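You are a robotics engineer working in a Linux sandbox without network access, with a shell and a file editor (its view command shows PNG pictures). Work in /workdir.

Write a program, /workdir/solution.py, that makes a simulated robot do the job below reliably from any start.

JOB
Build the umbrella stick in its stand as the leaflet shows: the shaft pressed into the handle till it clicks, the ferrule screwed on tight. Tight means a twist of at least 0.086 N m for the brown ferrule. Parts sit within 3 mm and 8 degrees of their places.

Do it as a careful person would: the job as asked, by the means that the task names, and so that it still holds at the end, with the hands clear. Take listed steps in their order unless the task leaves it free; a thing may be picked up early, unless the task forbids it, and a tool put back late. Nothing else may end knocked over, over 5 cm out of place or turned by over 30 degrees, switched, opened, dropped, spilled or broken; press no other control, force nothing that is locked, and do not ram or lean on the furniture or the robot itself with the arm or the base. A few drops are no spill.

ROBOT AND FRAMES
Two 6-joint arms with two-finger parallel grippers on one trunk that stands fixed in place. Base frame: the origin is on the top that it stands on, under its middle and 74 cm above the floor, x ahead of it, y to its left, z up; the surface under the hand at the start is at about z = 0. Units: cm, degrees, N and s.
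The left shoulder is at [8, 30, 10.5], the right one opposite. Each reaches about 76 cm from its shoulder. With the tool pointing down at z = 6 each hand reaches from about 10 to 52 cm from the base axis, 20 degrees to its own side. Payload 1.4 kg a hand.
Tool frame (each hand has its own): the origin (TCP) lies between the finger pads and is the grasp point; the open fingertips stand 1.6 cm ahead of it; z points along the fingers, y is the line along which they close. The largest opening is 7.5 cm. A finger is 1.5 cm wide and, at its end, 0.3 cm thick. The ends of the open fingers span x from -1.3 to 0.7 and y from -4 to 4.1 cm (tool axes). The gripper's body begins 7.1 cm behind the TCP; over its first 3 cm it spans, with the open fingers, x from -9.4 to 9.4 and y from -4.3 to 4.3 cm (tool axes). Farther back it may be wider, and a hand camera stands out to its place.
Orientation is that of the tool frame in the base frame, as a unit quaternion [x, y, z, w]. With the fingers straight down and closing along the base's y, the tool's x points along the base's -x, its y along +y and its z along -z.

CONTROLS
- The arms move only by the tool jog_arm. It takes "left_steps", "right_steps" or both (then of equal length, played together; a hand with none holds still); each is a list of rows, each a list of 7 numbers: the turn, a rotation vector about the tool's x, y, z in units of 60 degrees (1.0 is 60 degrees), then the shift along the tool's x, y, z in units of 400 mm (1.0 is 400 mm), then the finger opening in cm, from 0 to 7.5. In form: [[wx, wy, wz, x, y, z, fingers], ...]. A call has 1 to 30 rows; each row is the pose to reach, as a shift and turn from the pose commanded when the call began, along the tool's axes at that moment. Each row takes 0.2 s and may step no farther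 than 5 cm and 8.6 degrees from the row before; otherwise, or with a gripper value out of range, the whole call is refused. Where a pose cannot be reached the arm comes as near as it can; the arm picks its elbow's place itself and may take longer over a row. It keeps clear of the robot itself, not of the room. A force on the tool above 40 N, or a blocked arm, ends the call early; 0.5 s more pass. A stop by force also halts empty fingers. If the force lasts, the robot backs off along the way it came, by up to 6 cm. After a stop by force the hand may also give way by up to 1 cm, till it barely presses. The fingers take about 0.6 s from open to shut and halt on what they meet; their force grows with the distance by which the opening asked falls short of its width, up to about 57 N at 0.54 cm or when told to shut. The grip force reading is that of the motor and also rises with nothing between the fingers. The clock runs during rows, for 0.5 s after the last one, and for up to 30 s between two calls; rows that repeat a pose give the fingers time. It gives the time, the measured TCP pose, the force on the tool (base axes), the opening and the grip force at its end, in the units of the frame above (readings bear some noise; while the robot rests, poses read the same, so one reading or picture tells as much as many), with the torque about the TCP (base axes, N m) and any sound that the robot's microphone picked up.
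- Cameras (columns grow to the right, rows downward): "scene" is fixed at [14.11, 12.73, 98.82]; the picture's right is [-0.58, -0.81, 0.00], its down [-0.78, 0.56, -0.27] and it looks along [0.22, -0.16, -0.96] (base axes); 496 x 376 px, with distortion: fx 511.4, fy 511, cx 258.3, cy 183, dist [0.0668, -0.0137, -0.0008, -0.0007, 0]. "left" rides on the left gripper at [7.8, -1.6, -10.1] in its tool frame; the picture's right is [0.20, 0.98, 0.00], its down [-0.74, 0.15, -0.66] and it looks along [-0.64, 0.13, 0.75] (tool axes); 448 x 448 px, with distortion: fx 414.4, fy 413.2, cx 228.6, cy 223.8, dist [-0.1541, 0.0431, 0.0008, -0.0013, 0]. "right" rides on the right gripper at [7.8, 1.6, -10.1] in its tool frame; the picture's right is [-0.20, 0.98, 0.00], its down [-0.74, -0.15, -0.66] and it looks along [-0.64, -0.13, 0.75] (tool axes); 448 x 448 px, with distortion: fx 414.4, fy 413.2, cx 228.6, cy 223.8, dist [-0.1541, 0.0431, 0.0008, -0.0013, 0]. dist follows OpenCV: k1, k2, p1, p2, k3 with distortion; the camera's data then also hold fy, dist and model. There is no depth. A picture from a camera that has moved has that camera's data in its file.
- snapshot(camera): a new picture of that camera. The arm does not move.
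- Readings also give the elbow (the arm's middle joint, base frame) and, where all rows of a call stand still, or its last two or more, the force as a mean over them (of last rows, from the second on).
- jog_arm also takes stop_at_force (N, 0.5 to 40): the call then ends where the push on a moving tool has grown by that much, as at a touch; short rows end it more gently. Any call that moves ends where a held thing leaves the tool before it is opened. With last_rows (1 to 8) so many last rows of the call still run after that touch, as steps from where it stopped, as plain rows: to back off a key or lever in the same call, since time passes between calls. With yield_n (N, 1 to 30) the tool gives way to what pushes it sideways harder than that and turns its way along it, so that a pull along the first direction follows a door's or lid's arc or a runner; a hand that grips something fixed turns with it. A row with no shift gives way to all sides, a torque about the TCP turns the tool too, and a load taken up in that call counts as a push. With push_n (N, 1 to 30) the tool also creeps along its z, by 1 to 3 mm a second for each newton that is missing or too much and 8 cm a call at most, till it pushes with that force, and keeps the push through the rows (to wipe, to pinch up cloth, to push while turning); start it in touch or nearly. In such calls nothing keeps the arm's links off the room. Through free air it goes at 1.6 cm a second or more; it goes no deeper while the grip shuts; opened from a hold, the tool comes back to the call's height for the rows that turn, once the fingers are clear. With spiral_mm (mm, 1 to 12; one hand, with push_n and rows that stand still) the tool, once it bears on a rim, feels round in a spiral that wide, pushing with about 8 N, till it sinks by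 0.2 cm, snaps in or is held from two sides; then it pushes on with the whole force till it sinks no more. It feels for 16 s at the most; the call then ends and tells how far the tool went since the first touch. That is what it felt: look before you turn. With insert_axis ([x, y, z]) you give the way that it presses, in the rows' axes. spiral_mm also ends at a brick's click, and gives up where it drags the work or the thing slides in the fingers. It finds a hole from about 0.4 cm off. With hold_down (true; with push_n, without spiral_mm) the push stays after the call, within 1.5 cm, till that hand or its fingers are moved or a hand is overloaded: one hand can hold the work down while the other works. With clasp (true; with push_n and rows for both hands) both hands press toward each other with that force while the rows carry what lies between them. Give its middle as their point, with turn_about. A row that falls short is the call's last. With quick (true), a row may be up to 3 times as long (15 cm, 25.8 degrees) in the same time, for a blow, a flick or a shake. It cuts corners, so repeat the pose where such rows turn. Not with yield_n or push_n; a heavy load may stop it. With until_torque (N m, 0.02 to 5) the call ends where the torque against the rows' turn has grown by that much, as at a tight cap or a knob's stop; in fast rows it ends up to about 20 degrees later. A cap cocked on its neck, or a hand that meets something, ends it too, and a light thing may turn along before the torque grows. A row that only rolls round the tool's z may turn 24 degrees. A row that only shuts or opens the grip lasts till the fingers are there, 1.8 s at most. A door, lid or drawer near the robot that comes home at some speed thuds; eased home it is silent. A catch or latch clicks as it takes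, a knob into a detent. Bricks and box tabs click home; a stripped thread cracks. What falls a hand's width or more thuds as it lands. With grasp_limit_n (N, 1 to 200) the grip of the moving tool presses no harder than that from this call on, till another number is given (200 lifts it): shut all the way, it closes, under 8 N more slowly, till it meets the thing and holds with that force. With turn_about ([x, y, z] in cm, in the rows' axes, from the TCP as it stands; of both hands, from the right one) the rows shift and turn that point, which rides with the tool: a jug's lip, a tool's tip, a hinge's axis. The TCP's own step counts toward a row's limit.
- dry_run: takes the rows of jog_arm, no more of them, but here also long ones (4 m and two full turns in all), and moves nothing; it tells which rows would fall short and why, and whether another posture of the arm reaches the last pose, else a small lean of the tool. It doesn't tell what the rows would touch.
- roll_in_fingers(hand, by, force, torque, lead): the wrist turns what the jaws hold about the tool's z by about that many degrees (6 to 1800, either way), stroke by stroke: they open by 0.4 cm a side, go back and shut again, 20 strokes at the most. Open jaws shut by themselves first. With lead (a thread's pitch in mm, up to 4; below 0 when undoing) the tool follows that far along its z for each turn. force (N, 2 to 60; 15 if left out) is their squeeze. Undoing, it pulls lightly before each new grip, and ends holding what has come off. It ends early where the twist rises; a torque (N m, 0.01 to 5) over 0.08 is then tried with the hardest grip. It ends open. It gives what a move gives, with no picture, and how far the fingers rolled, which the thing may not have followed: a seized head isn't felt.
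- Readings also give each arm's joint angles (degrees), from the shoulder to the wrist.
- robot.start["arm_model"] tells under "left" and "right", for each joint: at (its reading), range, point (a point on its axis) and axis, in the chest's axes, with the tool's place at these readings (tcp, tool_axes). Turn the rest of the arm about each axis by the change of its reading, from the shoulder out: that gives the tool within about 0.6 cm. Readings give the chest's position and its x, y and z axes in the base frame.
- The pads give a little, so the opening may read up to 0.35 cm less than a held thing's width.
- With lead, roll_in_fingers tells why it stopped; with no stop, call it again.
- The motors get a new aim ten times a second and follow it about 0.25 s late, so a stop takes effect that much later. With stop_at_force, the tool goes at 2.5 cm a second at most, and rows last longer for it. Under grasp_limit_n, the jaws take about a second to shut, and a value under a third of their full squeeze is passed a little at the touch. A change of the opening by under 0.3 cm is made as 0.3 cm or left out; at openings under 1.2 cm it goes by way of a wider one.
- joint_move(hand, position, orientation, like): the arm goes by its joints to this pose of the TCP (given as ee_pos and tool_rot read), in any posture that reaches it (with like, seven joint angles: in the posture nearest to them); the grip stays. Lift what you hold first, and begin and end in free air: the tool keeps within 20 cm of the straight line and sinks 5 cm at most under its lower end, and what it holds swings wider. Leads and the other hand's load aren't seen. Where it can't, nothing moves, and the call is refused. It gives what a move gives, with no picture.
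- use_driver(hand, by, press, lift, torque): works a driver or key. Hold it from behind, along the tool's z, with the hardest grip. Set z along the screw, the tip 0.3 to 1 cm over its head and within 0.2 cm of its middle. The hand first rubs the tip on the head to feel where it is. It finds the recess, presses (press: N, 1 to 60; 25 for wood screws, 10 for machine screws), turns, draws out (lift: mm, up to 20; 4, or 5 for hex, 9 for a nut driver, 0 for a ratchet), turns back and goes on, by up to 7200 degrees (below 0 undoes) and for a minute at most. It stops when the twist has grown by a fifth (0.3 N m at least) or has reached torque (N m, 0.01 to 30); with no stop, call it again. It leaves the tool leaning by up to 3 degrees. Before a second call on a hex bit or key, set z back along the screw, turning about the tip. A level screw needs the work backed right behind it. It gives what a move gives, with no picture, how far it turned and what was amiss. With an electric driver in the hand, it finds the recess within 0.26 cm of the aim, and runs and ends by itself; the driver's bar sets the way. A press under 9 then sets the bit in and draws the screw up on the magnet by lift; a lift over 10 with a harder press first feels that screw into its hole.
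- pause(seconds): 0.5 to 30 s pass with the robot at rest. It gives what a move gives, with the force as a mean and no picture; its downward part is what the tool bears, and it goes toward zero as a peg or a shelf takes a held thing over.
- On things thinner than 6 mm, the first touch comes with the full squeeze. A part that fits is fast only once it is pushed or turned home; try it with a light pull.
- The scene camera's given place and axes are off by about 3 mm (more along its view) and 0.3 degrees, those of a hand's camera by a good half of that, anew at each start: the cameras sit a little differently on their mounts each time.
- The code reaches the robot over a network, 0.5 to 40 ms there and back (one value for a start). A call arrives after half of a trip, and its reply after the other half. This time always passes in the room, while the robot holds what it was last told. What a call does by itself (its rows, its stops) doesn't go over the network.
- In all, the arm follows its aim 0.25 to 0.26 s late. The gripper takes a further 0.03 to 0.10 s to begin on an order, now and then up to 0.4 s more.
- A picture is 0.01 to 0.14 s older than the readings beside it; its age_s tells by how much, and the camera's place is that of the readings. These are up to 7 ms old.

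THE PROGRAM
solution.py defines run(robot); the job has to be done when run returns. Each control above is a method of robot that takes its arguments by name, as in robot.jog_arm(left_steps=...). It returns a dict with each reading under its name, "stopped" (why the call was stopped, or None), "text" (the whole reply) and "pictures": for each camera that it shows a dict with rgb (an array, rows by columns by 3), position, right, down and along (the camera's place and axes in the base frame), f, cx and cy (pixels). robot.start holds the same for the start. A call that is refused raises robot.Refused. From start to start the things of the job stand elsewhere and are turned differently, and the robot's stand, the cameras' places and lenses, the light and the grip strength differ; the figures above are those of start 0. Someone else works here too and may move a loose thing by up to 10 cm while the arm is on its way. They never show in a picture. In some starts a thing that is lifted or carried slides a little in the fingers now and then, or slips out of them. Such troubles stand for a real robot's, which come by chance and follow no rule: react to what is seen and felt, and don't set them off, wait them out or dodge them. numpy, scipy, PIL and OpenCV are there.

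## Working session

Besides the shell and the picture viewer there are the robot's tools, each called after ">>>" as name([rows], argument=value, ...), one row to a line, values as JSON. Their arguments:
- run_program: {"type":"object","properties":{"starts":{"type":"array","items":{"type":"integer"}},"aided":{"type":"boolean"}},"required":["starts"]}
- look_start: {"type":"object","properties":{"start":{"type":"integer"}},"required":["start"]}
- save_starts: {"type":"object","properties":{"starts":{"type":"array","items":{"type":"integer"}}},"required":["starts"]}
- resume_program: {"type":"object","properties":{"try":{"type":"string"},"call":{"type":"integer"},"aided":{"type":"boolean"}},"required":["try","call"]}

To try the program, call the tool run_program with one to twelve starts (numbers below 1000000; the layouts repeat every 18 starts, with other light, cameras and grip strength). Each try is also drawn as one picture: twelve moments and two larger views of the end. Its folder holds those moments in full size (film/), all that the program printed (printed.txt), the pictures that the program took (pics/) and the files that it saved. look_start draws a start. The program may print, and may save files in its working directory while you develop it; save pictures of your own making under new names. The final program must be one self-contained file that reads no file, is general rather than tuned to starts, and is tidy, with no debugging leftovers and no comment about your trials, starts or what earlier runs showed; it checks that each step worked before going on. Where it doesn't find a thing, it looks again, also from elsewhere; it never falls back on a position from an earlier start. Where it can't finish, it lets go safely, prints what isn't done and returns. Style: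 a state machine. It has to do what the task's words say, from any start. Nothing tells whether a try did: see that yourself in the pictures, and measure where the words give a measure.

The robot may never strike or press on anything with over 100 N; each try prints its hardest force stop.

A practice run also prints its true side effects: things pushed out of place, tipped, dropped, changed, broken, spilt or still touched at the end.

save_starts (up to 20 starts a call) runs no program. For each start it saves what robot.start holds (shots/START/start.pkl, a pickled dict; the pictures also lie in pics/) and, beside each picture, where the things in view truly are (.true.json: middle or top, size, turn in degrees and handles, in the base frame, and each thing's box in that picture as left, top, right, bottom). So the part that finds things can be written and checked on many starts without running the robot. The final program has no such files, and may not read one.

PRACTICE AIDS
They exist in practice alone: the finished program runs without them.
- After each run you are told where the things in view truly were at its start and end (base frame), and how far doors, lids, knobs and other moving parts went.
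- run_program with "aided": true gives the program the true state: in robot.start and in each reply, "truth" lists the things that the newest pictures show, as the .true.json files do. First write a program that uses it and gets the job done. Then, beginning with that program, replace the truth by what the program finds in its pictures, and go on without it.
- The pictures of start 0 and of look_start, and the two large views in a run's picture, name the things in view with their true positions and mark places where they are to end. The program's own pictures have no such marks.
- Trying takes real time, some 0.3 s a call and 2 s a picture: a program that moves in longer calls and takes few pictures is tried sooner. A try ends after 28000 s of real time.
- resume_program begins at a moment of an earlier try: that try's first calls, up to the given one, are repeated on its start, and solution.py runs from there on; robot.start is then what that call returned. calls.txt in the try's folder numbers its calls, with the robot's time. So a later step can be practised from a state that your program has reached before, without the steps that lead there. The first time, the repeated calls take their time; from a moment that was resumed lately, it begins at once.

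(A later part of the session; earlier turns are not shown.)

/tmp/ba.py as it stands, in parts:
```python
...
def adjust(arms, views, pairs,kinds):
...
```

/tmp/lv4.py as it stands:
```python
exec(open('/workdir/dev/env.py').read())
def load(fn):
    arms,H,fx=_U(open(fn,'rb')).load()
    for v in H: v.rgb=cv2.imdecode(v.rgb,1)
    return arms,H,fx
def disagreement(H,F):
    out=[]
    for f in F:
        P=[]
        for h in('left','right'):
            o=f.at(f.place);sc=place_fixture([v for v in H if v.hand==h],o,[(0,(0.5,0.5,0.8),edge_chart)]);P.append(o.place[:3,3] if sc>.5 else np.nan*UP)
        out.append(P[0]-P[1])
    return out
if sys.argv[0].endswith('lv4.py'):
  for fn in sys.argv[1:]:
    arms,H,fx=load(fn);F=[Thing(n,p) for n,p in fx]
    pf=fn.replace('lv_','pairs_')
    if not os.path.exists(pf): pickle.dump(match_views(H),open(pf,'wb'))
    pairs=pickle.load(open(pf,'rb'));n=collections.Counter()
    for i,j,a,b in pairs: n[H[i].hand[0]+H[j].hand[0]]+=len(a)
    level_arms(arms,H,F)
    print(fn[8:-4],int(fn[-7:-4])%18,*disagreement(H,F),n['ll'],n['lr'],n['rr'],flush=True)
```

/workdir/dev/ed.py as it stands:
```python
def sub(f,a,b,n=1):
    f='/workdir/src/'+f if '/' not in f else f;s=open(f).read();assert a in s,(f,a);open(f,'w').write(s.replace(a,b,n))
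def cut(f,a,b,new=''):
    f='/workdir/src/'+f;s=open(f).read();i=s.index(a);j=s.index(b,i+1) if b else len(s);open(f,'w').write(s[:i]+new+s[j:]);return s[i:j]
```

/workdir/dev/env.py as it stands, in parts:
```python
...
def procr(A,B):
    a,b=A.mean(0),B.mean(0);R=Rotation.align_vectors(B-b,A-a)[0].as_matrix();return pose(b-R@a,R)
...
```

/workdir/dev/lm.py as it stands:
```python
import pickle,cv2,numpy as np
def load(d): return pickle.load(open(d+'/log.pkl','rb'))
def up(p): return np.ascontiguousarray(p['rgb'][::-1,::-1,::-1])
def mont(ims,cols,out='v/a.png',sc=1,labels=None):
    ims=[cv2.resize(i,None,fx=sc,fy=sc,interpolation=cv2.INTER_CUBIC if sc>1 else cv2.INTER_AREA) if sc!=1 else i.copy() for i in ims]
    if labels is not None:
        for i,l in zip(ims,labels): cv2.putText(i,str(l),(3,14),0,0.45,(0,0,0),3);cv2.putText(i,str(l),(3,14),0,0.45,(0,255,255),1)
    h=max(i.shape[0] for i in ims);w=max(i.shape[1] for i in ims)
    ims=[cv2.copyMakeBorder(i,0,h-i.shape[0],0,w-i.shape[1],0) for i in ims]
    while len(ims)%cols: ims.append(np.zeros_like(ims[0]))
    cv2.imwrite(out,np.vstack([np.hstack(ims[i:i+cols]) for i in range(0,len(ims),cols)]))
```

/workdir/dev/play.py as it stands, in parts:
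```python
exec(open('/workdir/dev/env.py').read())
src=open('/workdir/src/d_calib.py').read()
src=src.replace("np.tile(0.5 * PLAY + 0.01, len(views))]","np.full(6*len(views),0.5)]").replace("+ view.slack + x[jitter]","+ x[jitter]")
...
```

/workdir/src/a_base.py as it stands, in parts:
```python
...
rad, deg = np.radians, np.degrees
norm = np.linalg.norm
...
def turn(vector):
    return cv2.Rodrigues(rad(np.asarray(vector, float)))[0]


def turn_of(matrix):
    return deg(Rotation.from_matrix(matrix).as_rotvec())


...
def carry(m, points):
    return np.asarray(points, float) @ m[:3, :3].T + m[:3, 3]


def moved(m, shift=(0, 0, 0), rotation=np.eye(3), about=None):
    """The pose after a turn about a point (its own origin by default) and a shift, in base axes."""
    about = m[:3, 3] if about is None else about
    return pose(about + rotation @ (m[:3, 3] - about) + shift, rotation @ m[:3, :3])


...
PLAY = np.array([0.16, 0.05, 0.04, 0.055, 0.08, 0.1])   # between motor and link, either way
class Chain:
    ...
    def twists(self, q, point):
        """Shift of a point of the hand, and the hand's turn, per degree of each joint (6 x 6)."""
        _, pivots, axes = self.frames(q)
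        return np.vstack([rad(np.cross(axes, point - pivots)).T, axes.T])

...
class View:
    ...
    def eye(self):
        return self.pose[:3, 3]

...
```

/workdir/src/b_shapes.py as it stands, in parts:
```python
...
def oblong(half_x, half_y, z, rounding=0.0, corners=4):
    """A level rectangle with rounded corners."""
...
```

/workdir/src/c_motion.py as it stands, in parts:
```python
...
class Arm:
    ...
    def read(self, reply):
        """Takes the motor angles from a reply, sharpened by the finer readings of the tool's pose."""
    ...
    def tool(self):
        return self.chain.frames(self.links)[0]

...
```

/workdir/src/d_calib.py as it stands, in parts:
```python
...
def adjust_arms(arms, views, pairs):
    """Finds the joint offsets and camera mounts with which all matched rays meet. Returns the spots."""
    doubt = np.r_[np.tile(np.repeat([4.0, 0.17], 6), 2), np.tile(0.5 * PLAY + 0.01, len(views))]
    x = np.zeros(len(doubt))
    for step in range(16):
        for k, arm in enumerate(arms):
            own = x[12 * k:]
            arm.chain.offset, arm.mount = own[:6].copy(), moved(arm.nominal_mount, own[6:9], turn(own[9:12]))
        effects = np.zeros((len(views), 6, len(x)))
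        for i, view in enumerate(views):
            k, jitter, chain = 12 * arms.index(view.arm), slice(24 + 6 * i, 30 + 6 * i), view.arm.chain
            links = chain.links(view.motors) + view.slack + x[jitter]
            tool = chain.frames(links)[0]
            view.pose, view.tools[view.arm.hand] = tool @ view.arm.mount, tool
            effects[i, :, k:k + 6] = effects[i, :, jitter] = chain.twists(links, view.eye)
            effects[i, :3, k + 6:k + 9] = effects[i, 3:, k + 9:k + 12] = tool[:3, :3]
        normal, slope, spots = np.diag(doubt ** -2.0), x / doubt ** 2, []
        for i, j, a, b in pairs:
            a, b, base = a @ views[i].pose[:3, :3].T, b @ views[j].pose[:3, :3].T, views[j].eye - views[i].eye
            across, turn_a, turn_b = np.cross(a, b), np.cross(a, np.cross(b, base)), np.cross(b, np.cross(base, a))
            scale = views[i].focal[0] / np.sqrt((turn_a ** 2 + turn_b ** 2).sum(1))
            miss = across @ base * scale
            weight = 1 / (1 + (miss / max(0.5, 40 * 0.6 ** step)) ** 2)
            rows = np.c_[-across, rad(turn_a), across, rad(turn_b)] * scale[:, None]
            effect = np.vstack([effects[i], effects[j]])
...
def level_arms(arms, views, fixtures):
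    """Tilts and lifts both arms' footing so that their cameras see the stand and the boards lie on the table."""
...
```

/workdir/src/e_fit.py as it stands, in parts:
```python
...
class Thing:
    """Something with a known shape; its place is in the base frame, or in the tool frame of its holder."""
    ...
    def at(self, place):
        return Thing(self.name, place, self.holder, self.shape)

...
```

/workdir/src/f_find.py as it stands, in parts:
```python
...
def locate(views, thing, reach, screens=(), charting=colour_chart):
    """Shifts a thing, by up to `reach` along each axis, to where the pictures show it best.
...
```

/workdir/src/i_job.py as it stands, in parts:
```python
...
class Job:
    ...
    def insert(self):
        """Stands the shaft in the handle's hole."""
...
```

```bash
cd /workdir && cat > /tmp/ba3.py <<'E'
exec(open('/tmp/ba.py').read().split("if sys.argv[0].endswith('ba.py')")[0])
for d in sys.argv[2:]:
    pairs=pickle.load(open(f'/tmp/pairs_{d}.pkl','rb'))
    for kinds in sys.argv[1].split('/'):
        arms,H,fx=load(f'/tmp/lv_{d}.pkl');F=[Thing(n,p) for n,p in fx]
        c,p,j,x=adjust(arms,H,pairs,kinds.split(','));ch=level_arms(arms,H,F)
        P=np.vstack([carry(p,oblong(4,4,0)) for n,p in fx]);Q=np.vstack([carry(x.place,oblong(4,4,0)) for x in F]);M=procr(P,Q)
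        print(d,int(d[-3:])%18,'%-10s'%kinds,x[0,14:17],turn_of(ch[:3,:3])[:2],'res %.2f'%norm(carry(M,P)-Q,axis=1).max(),np.array([locate(H,x.at(x.place),(0.2,)*3,charting=edge_chart)[0] for x in F]),norm(disagreement(H,F),axis=1),flush=True)
E
K=none/tilt/tilt,shift
time (OMP_NUM_THREADS=1 python /tmp/ba3.py $K 038_start421 038_start431 038_start426 038_start435 036_start401 038_start427 >/tmp/o1 2>&1 & OMP_NUM_THREADS=1 python /tmp/ba3.py $K 039_start421 034_start377 036_start408 034_start381 038_start434 036_start411 > /tmp/o2 2>&1; wait); cat /tmp/o1 /tmp/o2 | cut -c1-150
```

```text
038_start421 7 none       [] [-0.82 -0.72] res 0.51 [0.61 0.56 0.46] [0.55 0.88 0.48]
038_start421 7 tilt       [] [ 0.68 -1.17] res 0.05 [0.67 0.69 0.59] [0.07 0.17 0.18]
038_start421 7 tilt,shift [-0.02  0.    0.09] [ 0.53 -1.18] res 0.05 [0.67 0.68 0.59] [0.07 0.17 0.17]
038_start431 17 none       [] [-0.44 -0.83] res 0.19 [0.56 0.55 0.68] [ nan 0.76 0.08]
038_start431 17 tilt       [] [-0.05 -0.77] res 0.12 [0.57 0.58 0.68] [0.09 0.5  0.27]
038_start431 17 tilt,shift [-0.01 -0.09  0.03] [-0.03 -0.86] res 0.14 [0.56 0.59 0.67] [0.03 0.54 0.37]
038_start426 12 none       [] [-0.24 -1.24] res 0.05 [0.67 0.65 0.63] [0.16 0.39 0.18]
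038_start426 12 tilt       [] [ 0.08 -1.08] res 0.05 [0.68 0.65 0.64] [0.13 0.3  0.21]
038_start426 12 tilt,shift [-0.01  0.34  0.03] [ 0.05 -1.  ] res 0.10 [0.71 0.68 0.64] [0.02 0.15 0.08]
038_start435 3 none       [] [-0.11 -1.56] res 0.21 [0.56 0.55 0.6 ] [0.25  nan 0.54]
038_start435 3 tilt       [] [ 0.33 -1.52] res 0.20 [0.57 0.55 0.62] [0.22  nan 0.39]
038_start435 3 tilt,shift [-0.03  0.28  0.07] [ 0.19 -1.35] res 0.16 [0.58 0.56 0.64] [0.24 0.77 0.28]
036_start401 5 none       [] [-0.01 -1.24] res 0.04 [0.63 0.65 0.64] [0.34 0.13 0.57]
036_start401 5 tilt       [] [ 0.35 -1.18] res 0.05 [0.61 0.65 0.62] [0.32 0.11 0.44]
036_start401 5 tilt,shift [-0.01  0.14  0.06] [ 0.2  -1.11] res 0.08 [0.61 0.65 0.61] [0.23 0.08 0.34]
038_start427 13 none       [] [ 0.05 -1.02] res 0.05 [0.61 0.65 0.64] [0.22 0.57 0.45]
038_start427 13 tilt       [] [ 0.32 -1.  ] res 0.08 [0.61 0.65 0.63] [0.31 0.49 0.62]
038_start427 13 tilt,shift [-0.01  0.09  0.04] [ 0.28 -1.14] res 0.09 [0.61 0.65 0.64] [0.3  0.51 0.57]
039_start421 7 none       [] [-0.85 -0.93] res 0.29 [0.65 0.57 0.58] [0.55 0.81 0.49]
039_start421 7 tilt       [] [ 0.46 -1.41] res 0.05 [0.7  0.67 0.63] [0.04 0.14 0.08]
039_start421 7 tilt,shift [-0.02  0.01  0.07] [ 0.32 -1.41] res 0.05 [0.7  0.67 0.63] [0.03 0.13 0.08]
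034_start377 17 none       [] [-0.19 -0.85] res 0.04 [0.61 0.66 0.62] [0.6  0.59 0.23]
034_start377 17 tilt       [] [ 0.24 -0.97] res 0.04 [0.61 0.66 0.61] [0.41 0.44 0.18]
034_start377 17 tilt,shift [-0.01 -0.09  0.03] [ 0.16 -0.97] res 0.04 [0.68 0.69 0.64] [0.27 0.36 0.12]
036_start408 12 none       [] [-0.25 -1.28] res 0.08 [0.63 0.64 0.59] [0.24 0.49 0.25]
036_start408 12 tilt       [] [ 0.28 -1.06] res 0.10 [0.66 0.64 0.6 ] [0.2  0.35 0.37]
036_start408 12 tilt,shift [-0.01  0.29  0.05] [ 0.14 -0.91] res 0.10 [0.72 0.68 0.61] [0.04 0.18 0.23]
034_start381 3 none       [] [-0.2 -1.7] res 0.12 [0.65 0.64 0.67] [0.25 0.11 0.34]
034_start381 3 tilt       [] [ 0.34 -1.65] res 0.13 [0.65 0.66 0.68] [0.05 0.22 0.21]
034_start381 3 tilt,shift [-0.03  0.19  0.07] [ 0.17 -1.57] res 0.13 [0.68 0.65 0.7 ] [0.07 0.12 0.11]
038_start434 2 none       [] [-0.2 -0.8] res 0.05 [0.64 0.65 0.62] [0.19 0.25 0.31]
038_start434 2 tilt       [] [ 0.27 -0.91] res 0.08 [0.65 0.66 0.67] [0.03 0.09 0.08]
038_start434 2 tilt,shift [-0.01 -0.06  0.03] [ 0.23 -0.97] res 0.08 [0.66 0.66 0.68] [0.03 0.12 0.1 ]
036_start411 15 none       [] [ 0.06 -1.2 ] res 0.06 [0.7  0.67 0.65] [0.22 0.09 0.63]
036_start411 15 tilt       [] [-0.11 -1.21] res 0.07 [0.7  0.67 0.66] [0.18 0.1  0.54]
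036_start411 15 tilt,shift [ 0.02  0.04 -0.04] [-0.04 -1.18] res 0.07 [0.71 0.68 0.67] [0.18 0.08 0.54]
real	4m15.396s
user	8m4.620s
sys	0m4.874s
```

```bash
cd /workdir && python - <<'E'
import sys; sys.path.insert(0,'dev')
from ed import sub
sub('d_calib.py','''    """Finds the joint offsets and camera mounts with which all matched rays meet. Returns the spots."""
    doubt = np.r_[np.tile(np.repeat([4.0, 0.17], 6), 2), np.tile(0.5 * PLAY + 0.01, len(views))]
    x = np.zeros(len(doubt))
    for step in range(16):
        for k, arm in enumerate(arms):
            own = x[12 * k:]
            arm.chain.offset, arm.mount = own[:6].copy(), moved(arm.nominal_mount, own[6:9], turn(own[9:12]))
        effects = np.zeros((len(views), 6, len(x)))
        for i, view in enumerate(views):
            k, jitter, chain = 12 * arms.index(view.arm), slice(24 + 6 * i, 30 + 6 * i), view.arm.chain
''','''    """Finds each arm's joint offsets, camera mount and footing so that all matched rays meet. Returns the spots."""
    each = np.repeat([4.0, 0.17, 0.25, 1.0], (6, 6, 3, 2))
    doubt = np.r_[each, each, np.tile(0.5 * PLAY + 0.01, len(views))]
    x, level = np.zeros(len(doubt)), np.eye(3)[:2]
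    for step in range(18):
        for k, arm in enumerate(arms):
            own = x[len(each) * k:]
            arm.chain.offset, arm.mount = own[:6].copy(), moved(arm.nominal_mount, own[6:9], turn(own[9:12]))
            arm.chain.base, arm.chain.footing = arm.nominal.base + own[12:15], turn(own[15:17] @ level)
        effects = np.zeros((len(views), 6, len(x)))
        for i, view in enumerate(views):
            k, chain = len(each) * arms.index(view.arm), view.arm.chain
            jitter = 2 * len(each) + 6 * i + np.arange(6)
''')
sub('d_calib.py','''            effects[i, :, k:k + 6] = effects[i, :, jitter] = chain.twists(links, view.eye)
            effects[i, :3, k + 6:k + 9] = effects[i, 3:, k + 9:k + 12] = tool[:3, :3]
''','''            effects[i][:, k:k + 6] = effects[i][:, jitter] = chain.twists(links, view.eye)
            effects[i, :3, k + 6:k + 9] = effects[i, 3:, k + 9:k + 12] = tool[:3, :3]
            effects[i, :3, k + 12:k + 15] = np.eye(3)
            effects[i, :, k + 15:k + 17] = np.c_[rad(np.cross(level, view.eye - chain.base)), level].T
''')
E
cat > /tmp/ba4.py <<'E'
exec(open('/tmp/lv4.py').read().split('if sys.argv[0]')[0])
for fn in sys.argv[1:]:
        d=fn[8:-4];pairs=pickle.load(open(f'/tmp/pairs_{d}.pkl','rb'))
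        arms,H,fx=load(fn);F=[Thing(n,p) for n,p in fx]
        sp=adjust_arms(arms,H,pairs);b=arms[0].chain.base-arms[0].nominal.base;ch=level_arms(arms,H,F)
        P=np.vstack([carry(p,oblong(4,4,0)) for n,p in fx]);Q=np.vstack([carry(x.place,oblong(4,4,0)) for x in F]);M=procr(P,Q)
        print(d,int(d[-3:])%18,len(sp),b,turn_of(ch[:3,:3])[:2],'res %.2f'%norm(carry(M,P)-Q,axis=1).max(),np.array([locate(H,x.at(x.place),(0.2,)*3,charting=edge_chart)[0] for x in F]),flush=True)
E
A=$(ls /tmp/lv_*.pkl | awk 'NR%2==0'); B=$(ls /tmp/lv_*.pkl | awk 'NR%2==1')
time (OMP_NUM_THREADS=1 python /tmp/ba4.py $A >/tmp/o1 2>&1 & OMP_NUM_THREADS=1 python /tmp/ba4.py $B > /tmp/o2 2>&1; wait); cat /tmp/o1 /tmp/o2 | sort -k2 -n | cut -c1-120
```

```text
034_start378 0 8198 [ 0.01 -0.06 -0.02] [-0.26 -0.73] res 0.08 [0.7  0.68 0.67]
038_start432 0 5452 [ 0.01 -0.01 -0.01] [-0.25 -0.58] res 0.19 [0.65 0.7  0.64]
034_start379 1 10104 [-0.01  0.05  0.02] [ 0.36 -1.13] res 0.13 [0.67 0.63 0.64]
038_start433 1 6459 [-0.01  0.08  0.  ] [ 0.25 -1.13] res 0.09 [0.69 0.67 0.66]
034_start380 2 6953 [-0.01 -0.02  0.01] [ 0.16 -0.98] res 0.06 [0.66 0.66 0.67]
038_start434 2 6511 [-0.01 -0.06  0.02] [ 0.25 -0.9 ] res 0.08 [0.66 0.66 0.68]
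034_start381 3 7980 [-0.02  0.18  0.05] [ 0.2  -1.51] res 0.13 [0.68 0.66 0.7 ]
038_start435 3 8292 [-0.02  0.27  0.05] [ 0.22 -1.27] res 0.16 [0.58 0.56 0.64]
034_start382 4 6519 [-0.01 -0.13  0.03] [ 0.22 -1.06] res 0.17 [0.74 0.71 0.71]
034_start383 5 8030 [-0.01  0.17  0.  ] [-0.08 -1.11] res 0.07 [0.71 0.69 0.69]
036_start401 5 6598 [-0.01  0.14  0.04] [ 0.24 -1.12] res 0.08 [0.61 0.65 0.61]
034_start384 6 9137 [ 0.01 -0.07 -0.03] [-0.15 -0.61] res 0.15 [0.66 0.64 0.67]
036_start402 6 9505 [ 0.01 -0.03 -0.02] [-0.07 -0.59] res 0.07 [0.69 0.64 0.7 ]
034_start385 7 5458 [-0.02 -0.    0.05] [ 0.25 -1.27] res 0.15 [0.72 0.72 0.61]
036_start403 7 5701 [-0.02  0.09  0.05] [ 0.34 -1.06] res 0.10 [0.67 0.69 0.59]
038_start421 7 5056 [-0.02  0.01  0.06] [ 0.56 -1.24] res 0.05 [0.66 0.68 0.59]
039_start421 7 5405 [-0.02  0.02  0.05] [ 0.35 -1.39] res 0.05 [0.7  0.67 0.63]
039_start439 7 5616 [-0.02  0.03  0.06] [ 0.22 -1.2 ] res 0.15 [0.67 0.67 0.59]
039_start457 7 7383 [-0.02  0.07  0.05] [ 0.52 -1.01] res 0.08 [0.67 0.67 0.62]
034_start386 8 6479 [-0.    0.07  0.01] [ 0.3  -1.11] res 0.09 [0.71 0.68 0.68]
036_start404 8 9508 [-0.    0.11 -0.01] [ 0.15 -1.13] res 0.07 [0.69 0.72 0.75]
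036_start405 9 7345 [-0.    0.04  0.02] [-0.04 -1.26] res 0.09 [0.67 0.71 0.66]
036_start406 10 7674 [ 0.   -0.12  0.01] [ 0.13 -0.5 ] res 0.09 [0.68 0.65 0.69]
036_start407 11 7511 [-0.01 -0.01 -0.  ] [ 0.08 -0.9 ] res 0.09 [0.69 0.65 0.64]
038_start425 11 4064 [-0.01 -0.01 -0.  ] [ 0.14 -0.92] res 0.05 [0.68 0.66 0.64]
036_start408 12 5484 [-0.01  0.27  0.04] [ 0.17 -0.89] res 0.10 [0.72 0.68 0.61]
038_start426 12 7257 [-0.01  0.33  0.02] [ 0.06 -0.98] res 0.10 [0.72 0.68 0.64]
036_start409 13 7771 [-0.01  0.12  0.01] [ 0.05 -0.95] res 0.06 [0.65 0.67 0.65]
038_start427 13 8538 [-0.01  0.09  0.03] [ 0.3  -1.13] res 0.09 [0.61 0.65 0.64]
036_start410 14 7100 [ 0.01 -0.15 -0.02] [-0.24 -0.96] res 0.06 [0.65 0.65 0.63]
038_start428 14 5540 [ 0.01 -0.11 -0.02] [-0.18 -0.95] res 0.15 [0.76 0.71 0.65]
034_start375 15 5834 [ 0.01  0.09 -0.02] [ 0.06 -1.15] res 0.09 [0.69 0.68 0.7 ]
036_start411 15 6205 [ 0.01  0.03 -0.03] [-0.06 -1.17] res 0.07 [0.71 0.68 0.67]
038_start429 15 5755 [ 0.01  0.03 -0.03] [-0.15 -1.05] res 0.03 [0.65 0.66 0.64]
034_start376 16 7254 [-0.    0.08 -0.01] [ 0.14 -0.85] res 0.09 [0.68 0.66 0.69]
036_start412 16 9179 [0.   0.07 0.  ] [-0.32 -0.9 ] res 0.07 [0.64 0.68 0.68]
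038_start430 16 5396 [-0.    0.03  0.03] [ 0.29 -0.79] res 0.10 [0.6  0.64 0.62]
034_start377 17 5999 [-0.01 -0.09  0.02] [ 0.18 -0.92] res 0.03 [0.67 0.69 0.64]
038_start431 17 6414 [-0.01 -0.08  0.02] [ 0.01 -0.84] res 0.12 [0.57 0.6  0.67]
real	3m33.425s
user	6m51.658s
sys	0m5.133s
```

```bash
cd /workdir && for f in runs/0[2-3]*/printed.txt; do d=$(dirname $f | sed 's/runs.//'); s=${d##*start}; grep -v -E "twist|is built|^$|hardest|force" $f | sort -u | head -6 | sed "s/^/$d m$((s%18)) /"; done | cut -c1-130 | grep -E "slipped|not where|not to be seen" | tail -90
```

```text
022_start79 m7 Handle: it slipped out of the fingers.
022_start95 m5 Cup: it is not to be seen.
026_start305 m17 Spring: it is not to be seen on the stand.
026_start305 m17 Spring: it is not to be seen.
028_start319 m13 Survey: the shaft is not to be seen.
028_start320 m14 Survey: the shaft is not to be seen.
031_start352 m10 Notch: it is not to be seen.
031_start352 m10 Notch: it is not where it was seen.
031_start354 m12 Spring: it is not to be seen on the stand.
031_start354 m12 Spring: it slipped out of the fingers.
031_start356 m14 Sleeve: it is not where it was seen.
031_start359 m17 Cup: it is not where it was seen.
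032_start352 m10 Notch: it slipped out of the fingers.
033_start367 m7 Handle: it is not where it was seen.
033_start367 m7 Notch: it is not where it was seen.
033_start368 m8 Sleeve: it is not where it was seen.
033_start369 m9 Notch: it is not where it was seen.
035_start391 m13 Cap: it slipped out of the fingers.
035_start391 m13 Cup: it slipped out of the fingers.
035_start391 m13 Handle: it is not where it was seen.
035_start391 m13 Handle: it slipped out of the fingers.
035_start393 m15 Handle: it slipped out of the fingers.
035_start394 m16 Cap: it slipped out of the fingers.
035_start394 m16 Cup: it is not to be seen on the stand.
035_start394 m16 Cup: it slipped out of the fingers.
035_start396 m0 Cap: it slipped out of the fingers.
035_start396 m0 Cup: it is not to be seen.
035_start396 m0 Cup: it slipped out of the fingers.
035_start398 m2 Cap: it slipped out of the fingers.
035_start398 m2 Cup: it slipped out of the fingers.
035_start398 m2 Notch: it slipped out of the fingers.
035_start400 m4 Handle: it slipped out of the fingers.
036_start406 m10 Cup: it is not where it was seen.
036_start410 m14 Cup: it is not where it was seen.
037_start413 m17 Cup: it is not where it was seen.
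037_start415 m1 Sleeve: it is not where it was seen.
037_start416 m2 Cup: it is not where it was seen.
037_start420 m6 Handle: it slipped out of the fingers.
037_start422 m8 Sleeve: it is not where it was seen.
038_start429 m15 Notch: it is not where it was seen.
038_start435 m3 Sleeve: it is not where it was seen.
039_start442 m10 Cup: it is not where it was seen.
```

```bash
cd /workdir && python dev/build.py
```

```text
(no output)
```

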